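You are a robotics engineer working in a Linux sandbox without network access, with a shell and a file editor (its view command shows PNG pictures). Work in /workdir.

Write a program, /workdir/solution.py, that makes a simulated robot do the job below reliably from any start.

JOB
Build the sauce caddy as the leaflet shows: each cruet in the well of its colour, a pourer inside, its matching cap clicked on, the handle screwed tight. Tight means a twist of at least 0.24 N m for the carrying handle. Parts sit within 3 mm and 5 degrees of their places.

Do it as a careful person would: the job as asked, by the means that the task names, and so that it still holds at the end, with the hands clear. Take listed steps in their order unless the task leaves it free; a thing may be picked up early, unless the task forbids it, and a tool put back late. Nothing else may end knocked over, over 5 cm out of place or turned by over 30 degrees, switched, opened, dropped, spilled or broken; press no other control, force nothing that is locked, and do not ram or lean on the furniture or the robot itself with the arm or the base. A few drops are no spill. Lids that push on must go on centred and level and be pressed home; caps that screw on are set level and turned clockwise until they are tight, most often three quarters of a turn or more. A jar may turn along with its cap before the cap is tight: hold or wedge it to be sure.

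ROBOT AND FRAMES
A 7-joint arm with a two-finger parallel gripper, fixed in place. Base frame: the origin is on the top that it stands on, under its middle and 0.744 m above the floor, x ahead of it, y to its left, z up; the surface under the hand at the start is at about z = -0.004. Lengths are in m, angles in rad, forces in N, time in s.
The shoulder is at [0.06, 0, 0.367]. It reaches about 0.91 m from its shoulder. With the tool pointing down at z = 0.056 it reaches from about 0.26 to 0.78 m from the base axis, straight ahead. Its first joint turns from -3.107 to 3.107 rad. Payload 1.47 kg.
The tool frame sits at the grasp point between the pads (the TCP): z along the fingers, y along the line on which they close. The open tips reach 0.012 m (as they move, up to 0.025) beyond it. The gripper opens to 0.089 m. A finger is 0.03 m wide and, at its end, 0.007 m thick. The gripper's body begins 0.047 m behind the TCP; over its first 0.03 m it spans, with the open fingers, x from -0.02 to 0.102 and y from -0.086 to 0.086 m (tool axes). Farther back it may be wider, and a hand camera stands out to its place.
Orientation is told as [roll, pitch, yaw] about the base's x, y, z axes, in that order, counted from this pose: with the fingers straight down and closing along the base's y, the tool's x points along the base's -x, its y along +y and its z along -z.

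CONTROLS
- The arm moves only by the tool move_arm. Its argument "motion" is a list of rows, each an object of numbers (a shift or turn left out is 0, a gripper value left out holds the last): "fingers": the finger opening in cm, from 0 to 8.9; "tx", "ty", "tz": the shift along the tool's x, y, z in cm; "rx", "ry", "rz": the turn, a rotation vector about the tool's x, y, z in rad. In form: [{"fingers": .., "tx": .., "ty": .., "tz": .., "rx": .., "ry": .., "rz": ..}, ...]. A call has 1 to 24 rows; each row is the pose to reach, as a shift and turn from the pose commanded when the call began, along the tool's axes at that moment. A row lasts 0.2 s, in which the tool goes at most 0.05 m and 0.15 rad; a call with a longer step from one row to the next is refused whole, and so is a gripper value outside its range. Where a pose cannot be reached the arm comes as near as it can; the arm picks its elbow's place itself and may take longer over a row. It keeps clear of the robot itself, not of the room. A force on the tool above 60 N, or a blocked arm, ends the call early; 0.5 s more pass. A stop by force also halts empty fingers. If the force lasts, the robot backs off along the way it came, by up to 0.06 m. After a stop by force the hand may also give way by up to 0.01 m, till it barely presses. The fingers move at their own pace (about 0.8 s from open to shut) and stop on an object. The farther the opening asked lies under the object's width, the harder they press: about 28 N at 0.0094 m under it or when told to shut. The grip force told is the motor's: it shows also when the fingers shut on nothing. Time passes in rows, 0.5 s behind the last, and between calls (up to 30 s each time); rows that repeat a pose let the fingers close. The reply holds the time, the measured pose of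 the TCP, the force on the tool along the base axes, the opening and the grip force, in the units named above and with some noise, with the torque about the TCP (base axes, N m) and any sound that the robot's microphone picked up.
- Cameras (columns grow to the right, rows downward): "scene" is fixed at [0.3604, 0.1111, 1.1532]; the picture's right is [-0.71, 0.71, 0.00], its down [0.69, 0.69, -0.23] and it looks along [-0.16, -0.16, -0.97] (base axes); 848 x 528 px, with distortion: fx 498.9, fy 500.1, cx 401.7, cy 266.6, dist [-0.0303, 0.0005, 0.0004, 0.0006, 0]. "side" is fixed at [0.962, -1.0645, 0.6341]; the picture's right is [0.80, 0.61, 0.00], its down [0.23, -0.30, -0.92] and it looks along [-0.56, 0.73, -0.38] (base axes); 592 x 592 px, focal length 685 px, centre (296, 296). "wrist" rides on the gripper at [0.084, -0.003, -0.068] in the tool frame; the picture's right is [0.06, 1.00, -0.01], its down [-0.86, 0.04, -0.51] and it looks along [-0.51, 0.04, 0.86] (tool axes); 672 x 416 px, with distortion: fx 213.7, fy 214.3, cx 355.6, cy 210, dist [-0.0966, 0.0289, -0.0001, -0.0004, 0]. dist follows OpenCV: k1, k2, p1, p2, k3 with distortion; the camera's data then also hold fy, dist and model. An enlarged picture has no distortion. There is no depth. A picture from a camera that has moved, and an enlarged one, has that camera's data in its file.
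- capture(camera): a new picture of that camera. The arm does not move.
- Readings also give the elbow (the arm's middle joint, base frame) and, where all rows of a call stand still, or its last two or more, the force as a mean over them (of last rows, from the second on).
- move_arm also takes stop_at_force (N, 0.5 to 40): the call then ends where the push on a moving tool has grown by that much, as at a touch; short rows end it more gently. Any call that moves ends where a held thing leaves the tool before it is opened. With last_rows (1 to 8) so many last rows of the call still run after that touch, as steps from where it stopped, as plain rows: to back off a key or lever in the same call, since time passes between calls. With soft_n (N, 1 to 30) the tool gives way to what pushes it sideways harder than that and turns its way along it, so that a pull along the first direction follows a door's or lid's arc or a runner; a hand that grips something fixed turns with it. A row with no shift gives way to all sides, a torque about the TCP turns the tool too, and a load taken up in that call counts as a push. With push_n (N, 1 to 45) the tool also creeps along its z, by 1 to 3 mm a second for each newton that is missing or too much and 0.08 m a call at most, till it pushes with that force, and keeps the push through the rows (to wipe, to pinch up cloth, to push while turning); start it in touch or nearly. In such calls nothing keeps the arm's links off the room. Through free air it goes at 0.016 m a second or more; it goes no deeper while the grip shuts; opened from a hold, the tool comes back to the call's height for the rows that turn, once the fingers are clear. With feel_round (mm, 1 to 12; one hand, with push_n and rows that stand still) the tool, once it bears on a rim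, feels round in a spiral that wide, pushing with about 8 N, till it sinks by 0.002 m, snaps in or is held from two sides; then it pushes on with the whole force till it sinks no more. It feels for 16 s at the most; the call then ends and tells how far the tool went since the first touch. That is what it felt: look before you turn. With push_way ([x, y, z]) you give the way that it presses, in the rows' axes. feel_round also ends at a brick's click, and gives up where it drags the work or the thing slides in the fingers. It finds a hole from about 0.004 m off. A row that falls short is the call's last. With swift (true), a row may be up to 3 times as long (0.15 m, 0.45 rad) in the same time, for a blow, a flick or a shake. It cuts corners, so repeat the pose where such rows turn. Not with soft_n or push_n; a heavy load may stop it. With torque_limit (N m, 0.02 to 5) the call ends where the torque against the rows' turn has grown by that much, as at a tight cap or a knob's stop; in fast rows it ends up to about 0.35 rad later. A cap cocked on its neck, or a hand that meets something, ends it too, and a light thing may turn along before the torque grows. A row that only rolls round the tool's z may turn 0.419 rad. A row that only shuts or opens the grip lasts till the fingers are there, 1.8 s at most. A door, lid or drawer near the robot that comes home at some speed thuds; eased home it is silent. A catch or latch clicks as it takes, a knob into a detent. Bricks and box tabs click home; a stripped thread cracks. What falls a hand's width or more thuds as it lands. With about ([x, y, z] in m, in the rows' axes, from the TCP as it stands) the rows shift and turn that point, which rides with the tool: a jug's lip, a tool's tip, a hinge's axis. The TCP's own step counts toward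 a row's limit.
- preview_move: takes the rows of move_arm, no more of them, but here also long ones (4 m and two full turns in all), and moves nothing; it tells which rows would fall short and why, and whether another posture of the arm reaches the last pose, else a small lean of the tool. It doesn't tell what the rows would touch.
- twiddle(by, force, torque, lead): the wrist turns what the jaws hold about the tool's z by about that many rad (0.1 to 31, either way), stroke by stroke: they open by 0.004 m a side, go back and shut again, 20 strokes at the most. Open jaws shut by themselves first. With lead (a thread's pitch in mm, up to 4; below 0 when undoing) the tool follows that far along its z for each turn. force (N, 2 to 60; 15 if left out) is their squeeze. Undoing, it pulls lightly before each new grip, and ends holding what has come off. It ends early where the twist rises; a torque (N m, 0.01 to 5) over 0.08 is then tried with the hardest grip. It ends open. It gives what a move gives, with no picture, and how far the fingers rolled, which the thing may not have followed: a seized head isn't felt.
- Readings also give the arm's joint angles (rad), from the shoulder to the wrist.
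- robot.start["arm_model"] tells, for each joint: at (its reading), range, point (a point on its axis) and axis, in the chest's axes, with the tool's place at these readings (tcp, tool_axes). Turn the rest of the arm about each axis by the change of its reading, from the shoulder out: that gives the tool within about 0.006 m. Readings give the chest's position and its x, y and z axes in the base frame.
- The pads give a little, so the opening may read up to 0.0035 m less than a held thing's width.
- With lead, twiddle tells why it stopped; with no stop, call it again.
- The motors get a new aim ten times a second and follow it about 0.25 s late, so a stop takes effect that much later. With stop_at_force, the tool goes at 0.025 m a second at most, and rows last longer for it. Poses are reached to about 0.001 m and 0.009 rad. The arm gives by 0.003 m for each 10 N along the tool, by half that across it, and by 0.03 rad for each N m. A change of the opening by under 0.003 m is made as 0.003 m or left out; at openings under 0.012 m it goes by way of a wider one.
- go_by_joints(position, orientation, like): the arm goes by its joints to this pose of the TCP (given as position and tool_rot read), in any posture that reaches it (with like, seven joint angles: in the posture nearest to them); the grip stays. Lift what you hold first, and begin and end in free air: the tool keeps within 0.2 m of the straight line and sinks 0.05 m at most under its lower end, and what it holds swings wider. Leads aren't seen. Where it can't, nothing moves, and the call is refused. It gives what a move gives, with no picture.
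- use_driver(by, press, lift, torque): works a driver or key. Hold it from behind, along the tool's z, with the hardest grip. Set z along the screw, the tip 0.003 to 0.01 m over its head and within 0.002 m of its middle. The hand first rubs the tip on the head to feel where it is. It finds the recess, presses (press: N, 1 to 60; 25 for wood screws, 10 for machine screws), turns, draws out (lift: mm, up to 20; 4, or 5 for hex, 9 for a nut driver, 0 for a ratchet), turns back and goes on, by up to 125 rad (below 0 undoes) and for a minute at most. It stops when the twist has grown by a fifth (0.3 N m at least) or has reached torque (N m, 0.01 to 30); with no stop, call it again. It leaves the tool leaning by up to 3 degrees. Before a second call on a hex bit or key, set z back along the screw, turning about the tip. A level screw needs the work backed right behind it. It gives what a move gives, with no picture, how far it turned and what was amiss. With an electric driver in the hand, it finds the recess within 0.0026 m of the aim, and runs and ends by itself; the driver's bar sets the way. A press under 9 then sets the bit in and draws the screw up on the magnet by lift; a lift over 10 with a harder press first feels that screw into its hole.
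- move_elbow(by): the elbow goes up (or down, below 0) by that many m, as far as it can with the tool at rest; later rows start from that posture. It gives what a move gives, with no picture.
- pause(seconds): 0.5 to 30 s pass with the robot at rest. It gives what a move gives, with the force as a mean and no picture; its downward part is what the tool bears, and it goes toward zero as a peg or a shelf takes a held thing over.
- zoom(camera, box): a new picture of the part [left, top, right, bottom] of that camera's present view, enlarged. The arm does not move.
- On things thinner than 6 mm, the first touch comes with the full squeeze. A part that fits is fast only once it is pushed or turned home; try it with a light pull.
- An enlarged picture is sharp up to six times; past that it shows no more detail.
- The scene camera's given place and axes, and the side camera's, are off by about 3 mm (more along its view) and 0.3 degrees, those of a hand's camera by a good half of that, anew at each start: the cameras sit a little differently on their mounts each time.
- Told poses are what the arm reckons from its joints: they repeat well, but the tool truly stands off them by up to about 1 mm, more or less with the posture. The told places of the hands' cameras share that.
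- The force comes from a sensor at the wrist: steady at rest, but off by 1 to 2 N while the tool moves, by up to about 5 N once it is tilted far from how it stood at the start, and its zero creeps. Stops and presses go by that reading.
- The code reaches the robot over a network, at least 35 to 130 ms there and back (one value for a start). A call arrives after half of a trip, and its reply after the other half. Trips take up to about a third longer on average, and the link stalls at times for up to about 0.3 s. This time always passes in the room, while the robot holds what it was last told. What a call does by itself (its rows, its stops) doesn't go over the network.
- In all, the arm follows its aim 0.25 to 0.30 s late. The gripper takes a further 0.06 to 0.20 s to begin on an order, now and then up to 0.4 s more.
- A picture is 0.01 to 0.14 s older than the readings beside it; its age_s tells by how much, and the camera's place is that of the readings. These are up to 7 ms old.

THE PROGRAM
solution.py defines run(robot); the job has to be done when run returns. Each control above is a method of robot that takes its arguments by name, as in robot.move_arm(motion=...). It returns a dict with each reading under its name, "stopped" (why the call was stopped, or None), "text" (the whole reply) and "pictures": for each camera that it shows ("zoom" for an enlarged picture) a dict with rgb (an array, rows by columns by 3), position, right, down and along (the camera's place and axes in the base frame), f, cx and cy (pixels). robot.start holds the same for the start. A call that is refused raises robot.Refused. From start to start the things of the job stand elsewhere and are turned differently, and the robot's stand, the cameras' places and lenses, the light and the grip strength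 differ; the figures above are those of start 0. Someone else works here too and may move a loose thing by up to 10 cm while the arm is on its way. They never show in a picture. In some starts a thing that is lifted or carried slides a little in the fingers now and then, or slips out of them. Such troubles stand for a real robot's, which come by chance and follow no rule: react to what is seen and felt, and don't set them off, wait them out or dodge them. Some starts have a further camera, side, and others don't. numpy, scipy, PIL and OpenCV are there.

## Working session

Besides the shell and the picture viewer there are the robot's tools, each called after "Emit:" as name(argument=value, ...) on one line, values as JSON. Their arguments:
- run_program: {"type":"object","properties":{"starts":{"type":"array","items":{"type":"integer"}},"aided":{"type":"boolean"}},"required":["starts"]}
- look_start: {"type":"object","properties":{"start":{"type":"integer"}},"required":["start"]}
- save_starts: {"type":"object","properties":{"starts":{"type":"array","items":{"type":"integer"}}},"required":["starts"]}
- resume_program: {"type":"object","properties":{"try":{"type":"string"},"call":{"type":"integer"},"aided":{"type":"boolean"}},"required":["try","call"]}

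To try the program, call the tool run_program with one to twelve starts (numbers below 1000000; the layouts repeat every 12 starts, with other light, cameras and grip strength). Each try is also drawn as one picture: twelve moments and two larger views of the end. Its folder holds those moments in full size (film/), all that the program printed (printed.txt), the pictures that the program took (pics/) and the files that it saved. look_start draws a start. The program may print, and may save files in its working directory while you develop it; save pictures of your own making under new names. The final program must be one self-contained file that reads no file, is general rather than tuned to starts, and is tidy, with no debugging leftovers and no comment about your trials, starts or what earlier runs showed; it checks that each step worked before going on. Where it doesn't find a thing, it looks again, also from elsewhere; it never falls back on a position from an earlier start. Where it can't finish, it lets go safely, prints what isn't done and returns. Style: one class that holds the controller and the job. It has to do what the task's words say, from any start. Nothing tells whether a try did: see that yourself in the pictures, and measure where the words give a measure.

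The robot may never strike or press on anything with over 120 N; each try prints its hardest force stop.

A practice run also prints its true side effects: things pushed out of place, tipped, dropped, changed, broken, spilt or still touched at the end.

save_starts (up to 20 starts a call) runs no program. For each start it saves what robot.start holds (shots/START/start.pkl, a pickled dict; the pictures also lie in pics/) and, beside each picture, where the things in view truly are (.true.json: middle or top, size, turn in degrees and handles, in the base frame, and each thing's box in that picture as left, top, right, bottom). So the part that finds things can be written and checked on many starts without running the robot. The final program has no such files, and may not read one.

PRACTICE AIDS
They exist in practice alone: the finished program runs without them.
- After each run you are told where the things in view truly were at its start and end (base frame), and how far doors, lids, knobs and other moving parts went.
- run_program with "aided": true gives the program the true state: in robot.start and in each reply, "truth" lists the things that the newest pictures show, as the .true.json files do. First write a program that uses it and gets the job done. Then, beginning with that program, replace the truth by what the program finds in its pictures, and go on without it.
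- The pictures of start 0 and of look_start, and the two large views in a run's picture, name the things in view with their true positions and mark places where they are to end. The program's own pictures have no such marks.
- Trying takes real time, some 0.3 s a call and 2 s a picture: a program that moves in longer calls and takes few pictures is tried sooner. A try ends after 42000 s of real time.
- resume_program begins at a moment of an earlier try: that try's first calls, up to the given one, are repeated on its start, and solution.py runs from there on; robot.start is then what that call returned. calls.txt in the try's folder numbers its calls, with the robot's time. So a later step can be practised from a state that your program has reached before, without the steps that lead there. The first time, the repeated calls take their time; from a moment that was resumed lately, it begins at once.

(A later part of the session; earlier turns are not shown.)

Emit:
run_program(starts=[120,121,122,123,124,125,126,127,128,129,130,131])

```text
start 120: the program ran to its end; ended at 1076 s after 668 calls; force stops 0; side effects: none; picture: runs/015_start120/film.png
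truly, at the start (base frame, m): round caddy base middle [0.284, 0.102, 0.036], turned -37.0 degrees; steel sleeve middle [0.2, -0.094, 0.01], turned 53.0 degrees; five-ring guard middle [0.554, -0.08, 0.005], turned -34.0 degrees; white cruet middle [0.433, 0.156, 0.037], turned -173.0 degrees; pourer middle [0.457, -0.282, 0.012], turned 0.0 degrees; black cruet middle [0.194, 0.233, 0.037], turned 27.0 degrees; pourer middle [0.339, -0.179, 0.012], turned 40.0 degrees; yellow cruet middle [0.366, -0.124, 0.037], turned -26.0 degrees; pourer middle [0.144, 0.356, 0.012], turned -15.0 degrees; red cruet middle [0.186, 0.404, 0.037], turned 67.0 degrees; pourer middle [0.238, 0.312, 0.012], turned -26.0 degrees; green cruet middle [0.077, 0.302, 0.037], turned 16.0 degrees; pourer middle [0.207, -0.292, 0.012], turned 141.0 degrees; carrying handle middle [0.407, -0.05, 0.014], turned 32.0 degrees; white cruet cap middle [0.416, -0.19, 0.014], turned -23.0 degrees; black cruet cap middle [0.077, 0.4, 0.014], turned -94.0 degrees
truly, at the end (base frame, m): round caddy base middle [0.284, 0.102, 0.036], turned -38.0 degrees; steel sleeve middle [0.285, 0.102, 0.03], turned 14.0 degrees; five-ring guard middle [0.279, 0.1, 0.052], turned 106.0 degrees; white cruet middle [0.323, 0.151, 0.057], turned -105.0 degrees; pourer middle [0.324, 0.151, 0.103], turned 168.0 degrees; black cruet middle [0.249, 0.154, 0.057], turned 39.0 degrees; pourer middle [0.283, 0.039, 0.103], turned 65.0 degrees; yellow cruet middle [0.225, 0.084, 0.057], turned -141.0 degrees; pourer middle [0.226, 0.084, 0.103], turned 38.0 degrees; red cruet middle [0.283, 0.039, 0.057], turned -136.0 degrees; pourer middle [0.345, 0.08, 0.103], turned 151.0 degrees; green cruet middle [0.345, 0.08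, 0.057], turned -13.0 degrees; pourer middle [0.249, 0.154, 0.103], turned -166.0 degrees; carrying handle middle [0.284, 0.102, 0.11], turned -151.0 degrees; white cruet cap middle [0.323, 0.151, 0.107], turned 46.0 degrees; black cruet cap middle [0.249, 0.154, 0.107], turned 23.0 degrees
Trying again: the cruet is not where it was.
The caddy is built.

start 121: the program ran to its end; ended at 948 s after 661 calls; force stops 0; side effects: none; picture: runs/015_start121/film.png
truly, at the start (base frame, m): round caddy base middle [0.363, 0.091, 0.032], turned -50.0 degrees; steel sleeve middle [0.495, -0.138, 0.007], turned -134.0 degrees; five-ring guard middle [0.621, -0.059, 0.001], turned -60.0 degrees; white cruet middle [0.321, 0.263, 0.034], turned 177.0 degrees; pourer middle [0.56, 0.109, 0.008], turned -112.0 degrees; black cruet middle [0.245, 0.322, 0.034], turned -141.0 degrees; pourer middle [0.389, -0.217, 0.008], turned 71.0 degrees; yellow cruet middle [0.041, 0.329, 0.034], turned -116.0 degrees; pourer middle [0.162, 0.481, 0.008], turned 76.0 degrees; red cruet middle [0.248, -0.118, 0.034], turned 139.0 degrees; pourer middle [0.128, 0.388, 0.008], turned 47.0 degrees; green cruet middle [0.234, 0.189, 0.034], turned -74.0 degrees; pourer middle [0.385, 0.261, 0.008], turned -135.0 degrees; carrying handle middle [0.523, -0.346, 0.01], turned 122.0 degrees; white cruet cap middle [0.456, 0.208, 0.01], turned 5.0 degrees; black cruet cap middle [0.32, -0.1, 0.01], turned -34.0 degrees
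truly, at the end (base frame, m): round caddy base middle [0.362, 0.091, 0.032], turned -51.0 degrees; steel sleeve middle [0.362, 0.091, 0.026], turned -148.0 degrees; five-ring guard middle [0.367, 0.087, 0.049], turned -124.0 degrees; white cruet middle [0.41, 0.13, 0.053], turned -148.0 degrees; pourer middle [0.346, 0.031, 0.099], turned -50.0 degrees; black cruet middle [0.341, 0.149, 0.053], turned -152.0 degrees; pourer middle [0.298, 0.087, 0.099], turned 75.0 degrees; yellow cruet middle [0.298, 0.088, 0.053], turned -10.0 degrees; red cruet middle [0.346, 0.031, 0.053], turned 45.0 degrees; green cruet middle [0.416, 0.057, 0.053], turned -70.0 degrees; pourer middle [0.415, 0.057, 0.099], turned 93.0 degrees; carrying handle middle [0.362, 0.091, 0.106], turned 108.0 degrees; white cruet cap middle [0.41, 0.13, 0.103], turned -32.0 degrees; black cruet cap middle [0.341, 0.149, 0.103], turned 52.0 degrees; yellow cruet cap middle [0.298, 0.088, 0.103], turned -176.0 degrees; red cruet cap middle [0.346, 0.031, 0.103], turned -47.0 degrees
Trying again: the handle slipped out of the fingers.
The caddy is built.

start 122: the program ran to its end; ended at 829 s after 573 calls; force stops 0; side effects: none; picture: runs/015_start122/film.png
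truly, at the start (base frame, m): round caddy base middle [0.311, -0.114, 0.036], turned -99.0 degrees; steel sleeve middle [0.435, -0.227, 0.012], turned -29.0 degrees; five-ring guard middle [0.472, -0.394, 0.007], turned -62.0 degrees; white cruet middle [0.328, 0.039, 0.037], turned -116.0 degrees; pourer middle [0.135, -0.48, 0.013], turned -58.0 degrees; black cruet middle [0.399, 0.235, 0.037], turned 7.0 degrees; pourer middle [0.349, 0.101, 0.013], turned -21.0 degrees; yellow cruet middle [0.425, 0.03, 0.037], turned 143.0 degrees; pourer middle [0.236, -0.453, 0.013], turned 144.0 degrees; red cruet middle [0.417, 0.094, 0.037], turned -34.0 degrees; pourer middle [0.195, -0.26, 0.013], turned -170.0 degrees; green cruet middle [0.227, 0.01, 0.037], turned -36.0 degrees; pourer middle [0.25, 0.196, 0.013], turned 74.0 degrees; carrying handle middle [0.251, -0.396, 0.015], turned -30.0 degrees; white cruet cap middle [0.008, -0.341, 0.015], turned -89.0 degrees; black cruet cap middle [0.111, -0.247, 0.015], turned 134.0 degrees
truly, at the end (base frame, m): round caddy base middle [0.312, -0.115, 0.036], turned -101.0 degrees; steel sleeve middle [0.312, -0.115, 0.03], turned -9.0 degrees; five-ring guard middle [0.309, -0.112, 0.05], turned 43.0 degrees; white cruet middle [0.369, -0.126, 0.054], turned -80.0 degrees; pourer middle [0.37, -0.126, 0.096], turned -135.0 degrees; black cruet middle [0.34, -0.066, 0.054], turned 111.0 degrees; yellow cruet middle [0.273, -0.074, 0.054], turned -18.0 degrees; pourer middle [0.34, -0.065, 0.096], turned -21.0 degrees; red cruet middle [0.261, -0.14, 0.054], turned -129.0 degrees; pourer middle [0.319, -0.173, 0.096], turned -178.0 degrees; green cruet middle [0.319, -0.173, 0.054], turned -127.0 degrees; pourer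 middle [0.273, -0.074, 0.096], turned 84.0 degrees; carrying handle middle [0.312, -0.115, 0.103], turned -54.0 degrees; white cruet cap middle [0.369, -0.126, 0.1], turned -90.0 degrees; black cruet cap middle [0.34, -0.066, 0.1], turned -118.0 degrees; yellow cruet cap middle [0.273, -0.074, 0.1], turned -24.0 degrees
Trying again: the pourer is not where it was.
The caddy is built.

start 123: the program ran to its end; ended at 920 s after 548 calls; force stops 0; side effects: pressed on wallx+ with the arm or base; picture: runs/015_start123/film.png
truly, at the start (base frame, m): round caddy base middle [0.279, -0.288, 0.039], turned -84.0 degrees; steel sleeve middle [0.37, -0.455, 0.013], turned 180.0 degrees; five-ring guard middle [0.325, -0.575, 0.008], turned -18.0 degrees; white cruet middle [0.277, 0.015, 0.04], turned -112.0 degrees; pourer middle [0.097, -0.485, 0.015], turned -22.0 degrees; black cruet middle [0.223, -0.105, 0.04], turned -93.0 degrees; pourer middle [0.149, -0.682, 0.015], turned 55.0 degrees; yellow cruet middle [0.397, -0.189, 0.04], turned -25.0 degrees; pourer middle [0.144, -0.377, 0.015], turned -78.0 degrees; red cruet middle [0.153, -0.166, 0.04], turned 153.0 degrees; pourer middle [0.299, -0.069, 0.015], turned -109.0 degrees; green cruet middle [0.443, -0.07, 0.04], turned 15.0 degrees; pourer middle [0.116, -0.255, 0.015], turned 156.0 degrees; carrying handle middle [0.405, -0.358, 0.016], turned -114.0 degrees; white cruet cap middle [0.297, 0.123, 0.017], turned 179.0 degrees; black cruet cap middle [0.141, -0.564, 0.017], turned 141.0 degrees
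truly, at the end (base frame, m): round caddy base middle [0.291, -0.26, 0.039], turned -82.0 degrees; steel sleeve middle [0.291, -0.26, 0.032], turned -52.0 degrees; five-ring guard middle [0.292, -0.255, 0.055], turned -10.0 degrees; white cruet middle [0.353, -0.251, 0.059], turned 178.0 degrees; pourer middle [0.302, -0.199, 0.105], turned -79.0 degrees; black cruet middle [0.302, -0.199, 0.059], turned -30.0 degrees; pourer middle [0.353, -0.251, 0.105], turned 81.0 degrees; yellow cruet middle [0.235, -0.232, 0.059], turned -6.0 degrees; pourer middle [0.247, -0.303, 0.105], turned -85.0 degrees; red cruet middle [0.247, -0.303, 0.059], turned 70.0 degrees; pourer middle [0.236, -0.232, 0.105], turned -154.0 degrees; green cruet middle [0.318, -0.316, 0.059], turned -128.0 degrees; pourer middle [0.319, -0.316, 0.105], turned -177.0 degrees; carrying handle middle [0.291, -0.26, 0.111], turned 73.0 degrees; white cruet cap middle [0.297, 0.123, 0.017], turned 179.0 degrees; black cruet cap middle [0.141, -0.564, 0.017], turned 141.0 degrees
Trying again: the cap slipped out of the fingers.
Trying again: the hand did not get where it was sent.
Trying again: the hand did not get where it was sent.
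Trying again: the hand did not get where it was sent.
Trying again: the hand did not get where it was sent.
Trying again: the hand did not get where it was sent.
Trying again: the hand did not get where it was sent.
Trying again: the hand did not get where it was sent.
Trying again: the hand did not get where it was sent.
Trying again: the hand did not get where it was sent.
Stopped: the cap could not be put in. Not done: red cap, yellow cap, black cap, white cap

start 124: the program did not end by itself; ended at 125 s after 59 calls; force stops 0; side effects: none; picture: runs/015_start124/film.png
truly, at the start (base frame, m): round caddy base middle [0.303, -0.292, 0.03], turned -99.0 degrees; steel sleeve middle [0.089, -0.513, 0.005], turned -5.0 degrees; five-ring guard middle [0.397, -0.59, 0.0], turned 6.0 degrees; white cruet middle [0.251, -0.433, 0.031], turned 65.0 degrees; pourer middle [0.207, -0.558, 0.006], turned -147.0 degrees; black cruet middle [0.275, -0.018, 0.031], turned 98.0 degrees; pourer middle [0.155, -0.204, 0.006], turned 141.0 degrees; yellow cruet middle [0.339, 0.081, 0.031], turned -119.0 degrees; pourer middle [0.413, 0.067, 0.006], turned -86.0 degrees; red cruet middle [0.35, -0.13, 0.031], turned 174.0 degrees; pourer middle [0.371, -0.475, 0.006], turned -15.0 degrees; green cruet middle [0.184, -0.056, 0.031], turned -116.0 degrees; pourer middle [0.144, -0.452, 0.006], turned 26.0 degrees; carrying handle middle [-0.028, -0.569, 0.008], turned 156.0 degrees; white cruet cap middle [0.108, -0.366, 0.008], turned -113.0 degrees; black cruet cap middle [0.423, -0.064, 0.008], turned -51.0 degrees
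truly, at the end (base frame, m): round caddy base middle [0.303, -0.292, 0.03], turned -99.0 degrees; steel sleeve middle [0.089, -0.513, 0.005], turned -5.0 degrees; five-ring guard middle [0.397, -0.59, 0.0], turned 6.0 degrees; white cruet middle [0.251, -0.433, 0.031], turned 65.0 degrees; pourer middle [0.207, -0.558, 0.006], turned -147.0 degrees; black cruet middle [0.275, -0.018, 0.031], turned 98.0 degrees; pourer middle [0.155, -0.204, 0.006], turned 141.0 degrees; yellow cruet middle [0.339, 0.081, 0.031], turned -119.0 degrees; pourer middle [0.413, 0.067, 0.006], turned -86.0 degrees; red cruet middle [0.35, -0.13, 0.031], turned 174.0 degrees; pourer middle [0.371, -0.475, 0.006], turned -15.0 degrees; green cruet middle [0.184, -0.056, 0.031], turned -116.0 degrees; pourer middle [0.144, -0.452, 0.006], turned 26.0 degrees; carrying handle middle [-0.028, -0.569, 0.008], turned 156.0 degrees; white cruet cap middle [0.108, -0.366, 0.008], turned -113.0 degrees; black cruet cap middle [0.423, -0.064, 0.008], turned -51.0 degrees

start 125: the program did not end by itself; ended at 119 s after 56 calls; force stops 0; side effects: none; picture: runs/015_start125/film.png
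truly, at the start (base frame, m): round caddy base middle [0.29, -0.291, 0.027], turned -87.0 degrees; steel sleeve middle [0.153, -0.375, 0.004], turned 67.0 degrees; five-ring guard middle [0.321, -0.539, -0.001], turned -124.0 degrees; white cruet middle [0.155, -0.292, 0.028], turned -148.0 degrees; pourer middle [0.186, -0.508, 0.005], turned -75.0 degrees; black cruet middle [0.363, 0.145, 0.028], turned 145.0 degrees; pourer middle [0.375, 0.006, 0.005], turned 158.0 degrees; yellow cruet middle [0.426, -0.031, 0.028], turned -126.0 degrees; pourer middle [0.526, 0.124, 0.005], turned -167.0 degrees; red cruet middle [0.378, -0.147, 0.028], turned -89.0 degrees; pourer middle [0.044, -0.472, 0.005], turned 178.0 degrees; green cruet middle [0.516, -0.015, 0.028], turned 5.0 degrees; pourer middle [0.124, -0.514, 0.005], turned -95.0 degrees; carrying handle middle [0.248, -0.417, 0.006], turned 178.0 degrees; white cruet cap middle [0.054, -0.163, 0.007], turned 28.0 degrees; black cruet cap middle [0.427, -0.31, 0.007], turned 23.0 degrees
truly, at the end (base frame, m): round caddy base middle [0.29, -0.291, 0.027], turned -87.0 degrees; steel sleeve middle [0.153, -0.375, 0.004], turned 67.0 degrees; five-ring guard middle [0.321, -0.539, -0.001], turned -124.0 degrees; white cruet middle [0.155, -0.292, 0.028], turned -148.0 degrees; pourer middle [0.186, -0.508, 0.005], turned -75.0 degrees; black cruet middle [0.363, 0.145, 0.028], turned 145.0 degrees; pourer middle [0.375, 0.006, 0.005], turned 158.0 degrees; yellow cruet middle [0.426, -0.031, 0.028], turned -126.0 degrees; pourer middle [0.526, 0.124, 0.005], turned -167.0 degrees; red cruet middle [0.378, -0.147, 0.028], turned -89.0 degrees; pourer middle [0.044, -0.472, 0.005], turned 178.0 degrees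; green cruet middle [0.516, -0.015, 0.028], turned 5.0 degrees; pourer middle [0.124, -0.514, 0.005], turned -95.0 degrees; carrying handle middle [0.248, -0.417, 0.006], turned 178.0 degrees; white cruet cap middle [0.054, -0.163, 0.007], turned 28.0 degrees; black cruet cap middle [0.427, -0.31, 0.007], turned 23.0 degrees

start 126: the program ran to its end; ended at 844 s after 609 calls; force stops 0; side effects: none; picture: runs/015_start126/film.png
truly, at the start (base frame, m): round caddy base middle [0.305, -0.252, 0.03], turned -104.0 degrees; steel sleeve middle [0.39, -0.388, 0.006], turned -179.0 degrees; five-ring guard middle [0.391, -0.528, 0.001], turned 27.0 degrees; white cruet middle [0.32, -0.074, 0.032], turned -45.0 degrees; pourer middle [0.138, -0.23, 0.007], turned -56.0 degrees; black cruet middle [0.404, 0.182, 0.032], turned 98.0 degrees; pourer middle [0.459, -0.279, 0.007], turned -100.0 degrees; yellow cruet middle [0.321, -0.005, 0.032], turned 96.0 degrees; pourer middle [0.234, 0.126, 0.007], turned 84.0 degrees; red cruet middle [0.426, -0.192, 0.032], turned -161.0 degrees; pourer middle [0.086, -0.466, 0.007], turned 122.0 degrees; green cruet middle [0.391, 0.009, 0.032], turned -80.0 degrees; pourer middle [0.328, -0.389, 0.007], turned 110.0 degrees; carrying handle middle [0.039, -0.583, 0.009], turned 105.0 degrees; white cruet cap middle [0.454, -0.021, 0.009], turned 98.0 degrees; black cruet cap middle [0.433, -0.406, 0.009], turned -65.0 degrees
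truly, at the end (base frame, m): round caddy base middle [0.304, -0.249, 0.03], turned -103.0 degrees; steel sleeve middle [0.304, -0.249, 0.024], turned 157.0 degrees; five-ring guard middle [0.307, -0.244, 0.046], turned -31.0 degrees; white cruet middle [0.362, -0.263, 0.05], turned 15.0 degrees; pourer middle [0.265, -0.205, 0.094], turned -55.0 degrees; black cruet middle [0.336, -0.197, 0.05], turned -145.0 degrees; pourer middle [0.25, -0.272, 0.094], turned -132.0 degrees; yellow cruet middle [0.265, -0.205, 0.05], turned 131.0 degrees; red cruet middle [0.25, -0.272, 0.05], turned 172.0 degrees; pourer middle [0.336, -0.197, 0.094], turned 55.0 degrees; green cruet middle [0.31, -0.309, 0.05], turned 176.0 degrees; pourer middle [0.31, -0.31, 0.094], turned 121.0 degrees; carrying handle middle [0.304, -0.249, 0.1], turned 3.0 degrees; white cruet cap middle [0.362, -0.263, 0.098], turned -52.0 degrees; black cruet cap middle [0.336, -0.197, 0.098], turned 8.0 degrees; yellow cruet cap middle [0.265, -0.205, 0.098], turned 94.0 degrees
The caddy is built.

start 127: the program ran to its end; ended at 882 s after 595 calls; force stops 0; side effects: none; picture: runs/015_start127/film.png
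truly, at the start (base frame, m): round caddy base middle [0.296, -0.285, 0.034], turned -104.0 degrees; steel sleeve middle [0.419, -0.132, 0.01], turned 139.0 degrees; five-ring guard middle [0.391, -0.565, 0.005], turned -89.0 degrees; white cruet middle [0.423, -0.35, 0.035], turned 112.0 degrees; pourer middle [0.211, -0.487, 0.011], turned -75.0 degrees; black cruet middle [0.102, -0.235, 0.035], turned -5.0 degrees; pourer middle [0.169, -0.305, 0.011], turned -140.0 degrees; yellow cruet middle [0.367, 0.143, 0.035], turned -112.0 degrees; pourer middle [0.253, -0.165, 0.011], turned -12.0 degrees; red cruet middle [0.4, 0.017, 0.035], turned -118.0 degrees; pourer middle [0.277, -0.111, 0.011], turned -25.0 degrees; green cruet middle [0.203, -0.037, 0.035], turned -51.0 degrees; pourer middle [0.13, -0.484, 0.011], turned -57.0 degrees; carrying handle middle [0.052, -0.433, 0.013], turned 172.0 degrees; white cruet cap middle [0.135, -0.587, 0.013], turned 4.0 degrees; black cruet cap middle [0.256, -0.529, 0.013], turned 105.0 degrees
truly, at the end (base frame, m): round caddy base middle [0.295, -0.284, 0.034], turned -105.0 degrees; steel sleeve middle [0.296, -0.284, 0.028], turned -117.0 degrees; five-ring guard middle [0.298, -0.279, 0.049], turned -30.0 degrees; white cruet middle [0.351, -0.298, 0.053], turned -51.0 degrees; pourer middle [0.326, -0.234, 0.096], turned -62.0 degrees; black cruet middle [0.326, -0.234, 0.053], turned 85.0 degrees; pourer middle [0.24, -0.306, 0.096], turned -73.0 degrees; yellow cruet middle [0.258, -0.239, 0.053], turned -120.0 degrees; pourer middle [0.299, -0.341, 0.096], turned -57.0 degrees; red cruet middle [0.241, -0.306, 0.053], turned 126.0 degrees; pourer middle [0.258, -0.239, 0.096], turned -40.0 degrees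; green cruet middle [0.299, -0.341, 0.053], turned -98.0 degrees; pourer middle [0.35, -0.298, 0.096], turned -150.0 degrees; carrying handle middle [0.295, -0.284, 0.102], turned 13.0 degrees; white cruet cap middle [0.351, -0.298, 0.1], turned 42.0 degrees; black cruet cap middle [0.326, -0.234, 0.1], turned 167.0 degrees
Trying again: the pourer is not where it was.
The caddy is built.

start 128: the program ran to its end; ended at 941 s after 700 calls; force stops 0; side effects: none; picture: runs/015_start128/film.png
truly, at the start (base frame, m): round caddy base middle [0.261, -0.309, 0.025], turned 111.0 degrees; steel sleeve middle [0.502, -0.052, 0.002], turned 81.0 degrees; five-ring guard middle [0.376, -0.554, -0.002], turned -99.0 degrees; white cruet middle [0.403, -0.115, 0.026], turned -167.0 degrees; pourer middle [0.045, -0.588, 0.004], turned 43.0 degrees; black cruet middle [0.347, -0.117, 0.026], turned 119.0 degrees; pourer middle [0.233, -0.599, 0.004], turned -43.0 degrees; yellow cruet middle [0.242, -0.064, 0.026], turned -107.0 degrees; pourer middle [0.27, 0.015, 0.004], turned 81.0 degrees; red cruet middle [0.082, -0.201, 0.026], turned 26.0 degrees; pourer middle [0.376, 0.033, 0.004], turned 33.0 degrees; green cruet middle [0.342, -0.031, 0.026], turned -49.0 degrees; pourer middle [0.096, -0.262, 0.004], turned -128.0 degrees; carrying handle middle [0.016, -0.484, 0.005], turned -42.0 degrees; white cruet cap middle [0.076, -0.383, 0.006], turned -147.0 degrees; black cruet cap middle [0.116, -0.641, 0.006], turned -7.0 degrees
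truly, at the end (base frame, m): round caddy base middle [0.26, -0.306, 0.025], turned 107.0 degrees; steel sleeve middle [0.261, -0.305, 0.019], turned 67.0 degrees; five-ring guard middle [0.261, -0.311, 0.039], turned 178.0 degrees; white cruet middle [0.208, -0.322, 0.043], turned 168.0 degrees; pourer middle [0.261, -0.361, 0.083], turned -97.0 degrees; black cruet middle [0.26, -0.36, 0.043], turned -16.0 degrees; pourer middle [0.293, -0.262, 0.083], turned -14.0 degrees; yellow cruet middle [0.311, -0.323, 0.043], turned -99.0 degrees; red cruet middle [0.293, -0.262, 0.043], turned 126.0 degrees; green cruet middle [0.229, -0.261, 0.043], turned -131.0 degrees; pourer middle [0.229, -0.26, 0.083], turned -57.0 degrees; carrying handle middle [0.26, -0.306, 0.089], turned 34.0 degrees; white cruet cap middle [0.209, -0.322, 0.088], turned -76.0 degrees; black cruet cap middle [0.26, -0.36, 0.087], turned 146.0 degrees; yellow cruet cap middle [0.311, -0.323, 0.087], turned -130.0 degrees; red cruet cap middle [0.293, -0.262, 0.087], turned -16.0 degrees
Trying again: the pourer slipped out of the fingers.
The caddy is built.

start 129: the program did not end by itself; ended at 570 s after 320 calls; force stops 0; side effects: caddy handle is still touched; picture: runs/015_start129/film.png
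truly, at the start (base frame, m): round caddy base middle [0.31, 0.123, 0.038], turned -32.0 degrees; steel sleeve middle [0.158, 0.064, 0.012], turned 101.0 degrees; five-ring guard middle [0.534, -0.042, 0.007], turned -32.0 degrees; white cruet middle [0.27, 0.349, 0.039], turned -29.0 degrees; pourer middle [0.497, -0.255, 0.014], turned 154.0 degrees; black cruet middle [0.178, 0.16, 0.039], turned 105.0 degrees; yellow cruet middle [0.17, 0.38, 0.039], turned -46.0 degrees; pourer middle [0.4, -0.171, 0.014], turned -14.0 degrees; red cruet middle [0.214, -0.171, 0.039], turned 69.0 degrees; pourer middle [0.161, 0.433, 0.014], turned 152.0 degrees; green cruet middle [0.157, 0.266, 0.039], turned -118.0 degrees; pourer middle [0.437, 0.204, 0.014], turned -41.0 degrees; carrying handle middle [0.231, -0.055, 0.016], turned -31.0 degrees; white cruet cap middle [0.493, -0.172, 0.016], turned -72.0 degrees; black cruet cap middle [0.211, 0.232, 0.016], turned -75.0 degrees; yellow cruet cap middle [0.495, 0.101, 0.016], turned 177.0 degrees
truly, at the end (base frame, m): round caddy base middle [0.309, 0.122, 0.038], turned -31.0 degrees; steel sleeve middle [0.309, 0.123, 0.031], turned 96.0 degrees; five-ring guard middle [0.304, 0.12, 0.054], turned 113.0 degrees; white cruet middle [0.341, 0.175, 0.058], turned -22.0 degrees; pourer middle [0.497, -0.255, 0.014], turned 154.0 degrees; black cruet middle [0.27, 0.169, 0.058], turned 134.0 degrees; pourer middle [-0.044, 0.376, 0.014], turned -70.0 degrees; yellow cruet middle [0.252, 0.098, 0.058], turned 3.0 degrees; pourer middle [0.4, -0.171, 0.014], turned -14.0 degrees; red cruet middle [0.314, 0.062, 0.058], turned 147.0 degrees; pourer middle [0.161, 0.433, 0.014], turned 152.0 degrees; green cruet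 middle [0.369, 0.109, 0.058], turned 158.0 degrees; pourer middle [0.437, 0.204, 0.014], turned -41.0 degrees; carrying handle middle [0.31, 0.122, 0.111], turned -6.0 degrees; white cruet cap middle [0.493, -0.172, 0.016], turned -72.0 degrees; black cruet cap middle [0.211, 0.232, 0.016], turned -75.0 degrees
Trying again: the handle slipped out of the fingers.

start 130: the program did not end by itself; ended at 68 s after 41 calls; force stops 0; side effects: none; picture: runs/015_start130/film.png
truly, at the start (base frame, m): round caddy base middle [0.33, -0.128, 0.031], turned -9.0 degrees; steel sleeve middle [0.174, -0.241, 0.008], turned -11.0 degrees; five-ring guard middle [0.368, -0.403, 0.004], turned -99.0 degrees; white cruet middle [0.439, 0.134, 0.032], turned -22.0 degrees; pourer middle [0.175, -0.415, 0.01], turned 64.0 degrees; black cruet middle [0.33, 0.005, 0.032], turned -115.0 degrees; pourer middle [0.252, -0.006, 0.01], turned -55.0 degrees; yellow cruet middle [0.164, 0.113, 0.032], turned -11.0 degrees; pourer middle [0.283, -0.271, 0.01], turned 163.0 degrees; red cruet middle [0.403, 0.28, 0.032], turned -15.0 degrees; pourer middle [0.229, -0.433, 0.01], turned 14.0 degrees; green cruet middle [0.304, 0.069, 0.032], turned -84.0 degrees; pourer middle [0.146, -0.164, 0.01], turned -103.0 degrees; carrying handle middle [0.196, -0.32, 0.011], turned 41.0 degrees; white cruet cap middle [0.405, -0.021, 0.012], turned 91.0 degrees; black cruet cap middle [0.107, -0.349, 0.012], turned -118.0 degrees
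truly, at the end (base frame, m): round caddy base middle [0.33, -0.128, 0.031], turned -9.0 degrees; steel sleeve middle [0.174, -0.241, 0.008], turned -11.0 degrees; five-ring guard middle [0.368, -0.403, 0.004], turned -99.0 degrees; white cruet middle [0.439, 0.134, 0.032], turned -22.0 degrees; pourer middle [0.175, -0.415, 0.01], turned 64.0 degrees; black cruet middle [0.33, 0.005, 0.032], turned -115.0 degrees; pourer middle [0.252, -0.006, 0.01], turned -55.0 degrees; yellow cruet middle [0.164, 0.113, 0.032], turned -11.0 degrees; pourer middle [0.283, -0.271, 0.01], turned 163.0 degrees; red cruet middle [0.403, 0.28, 0.032], turned -15.0 degrees; pourer middle [0.229, -0.433, 0.01], turned 14.0 degrees; green cruet middle [0.304, 0.069, 0.032], turned -84.0 degrees; pourer middle [0.146, -0.164, 0.01], turned -103.0 degrees; carrying handle middle [0.196, -0.32, 0.011], turned 41.0 degrees; white cruet cap middle [0.405, -0.021, 0.012], turned 91.0 degrees; black cruet cap middle [0.107, -0.349, 0.012], turned -118.0 degrees

start 131: the program ran to its end; ended at 992 s after 565 calls; force stops 0; side effects: none; picture: runs/015_start131/film.png
truly, at the start (base frame, m): round caddy base middle [0.422, 0.032, 0.026], turned -60.0 degrees; steel sleeve middle [0.463, -0.155, 0.004], turned -23.0 degrees; five-ring guard middle [0.634, -0.071, -0.001], turned -43.0 degrees; white cruet middle [0.368, 0.213, 0.027], turned -11.0 degrees; pourer middle [0.404, -0.152, 0.005], turned 106.0 degrees; black cruet middle [0.095, 0.273, 0.027], turned 61.0 degrees; pourer middle [0.429, -0.285, 0.005], turned 12.0 degrees; yellow cruet middle [0.203, 0.04, 0.027], turned -118.0 degrees; pourer middle [0.626, -0.267, 0.005], turned -47.0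 degrees; red cruet middle [0.258, -0.093, 0.027], turned -46.0 degrees; pourer middle [0.227, 0.287, 0.005], turned -65.0 degrees; green cruet middle [0.274, 0.172, 0.027], turned -74.0 degrees; pourer middle [0.251, 0.226, 0.005], turned 23.0 degrees; carrying handle middle [0.372, -0.373, 0.007], turned -30.0 degrees; white cruet cap middle [0.539, -0.205, 0.007], turned -77.0 degrees; black cruet cap middle [0.31, -0.276, 0.007], turned -9.0 degrees
truly, at the end (base frame, m): round caddy base middle [0.428, 0.031, 0.026], turned -71.0 degrees; steel sleeve middle [0.428, 0.031, 0.02], turned -18.0 degrees; five-ring guard middle [0.428, 0.036, 0.04], turned 1.0 degrees; white cruet middle [0.479, 0.049, 0.044], turned -65.0 degrees; pourer middle [0.461, -0.012, 0.083], turned 125.0 degrees; black cruet middle [0.427, 0.084, 0.044], turned 42.0 degrees; pourer middle [0.378, 0.047, 0.083], turned 25.0 degrees; yellow cruet middle [0.378, 0.047, 0.044], turned -8.0 degrees; pourer middle [0.626, -0.267, 0.005], turned -47.0 degrees; red cruet middle [0.398, -0.013, 0.044], turned 179.0 degrees; pourer middle [0.269, 0.296, 0.005], turned -101.0 degrees; green cruet middle [0.461, -0.012, 0.044], turned 168.0 degrees; pourer middle [0.398, -0.013, 0.083], turned -53.0 degrees; carrying handle middle [0.428, 0.031, 0.089], turned -163.0 degrees; white cruet cap middle [0.539, -0.205, 0.007], turned -77.0 degrees; black cruet cap middle [0.31, -0.276, 0.007], turned -9.0 degrees
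Trying again: the pourer slipped out of the fingers.
Trying again: the pourer is not where it was.
Trying again: the hand did not get where it was sent.
Trying again: the hand did not get where it was sent.
Stopped: the pourer is out of reach. Not done: black pourer, white pourer, green cap, red cap, yellow cap, black cap, white cap
```

```bash
cd /workdir && ls && ls dev src && wc -l src/* && cat dev/build.sh && ls runs 2>/dev/null | tail -20
```

```text
dev
pics
runs
shots
solution.py
src
start0
dev:
build.sh
clean.py
common.py
det.py
dims.py
ed.py
ex2.py
ex_base.py
lg.sh
measure.py
mont.py
resume.py
st.sh
sweep.py
tight.py
trace.py
up.sh
v.py

src:
10_head.py
20_arm.py
30_vision.py
40_survey.py
50_job.py
  119 src/10_head.py
  274 src/20_arm.py
  369 src/30_vision.py
  120 src/40_survey.py
  421 src/50_job.py
 1303 total
#!/bin/bash
# build.sh [final]
cd /workdir
python3 - "$1" <<'P'
import sys,glob
s='\n'.join(open(f).read().rstrip('\n')+'\n' for f in sorted(glob.glob('src/*.py')))
open('dev/clean.py','w').write(s)
if sys.argv[1]!='final': s+=open('dev/trace.py').read()
if sys.argv[1] not in('','final'): s+=open(sys.argv[1]).read()
open('solution.py','w').write(s); compile(s,'solution.py','exec'); print(len(s.split('\n')),'lines')
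P
011_start0
011_start10
011_start2
012_start0
013_start0
014_start0
014_start2
014_start6
015_start120
015_start121
015_start122
015_start123
015_start124
015_start125
015_start126
015_start127
015_start128
015_start129
015_start130
015_start131
```

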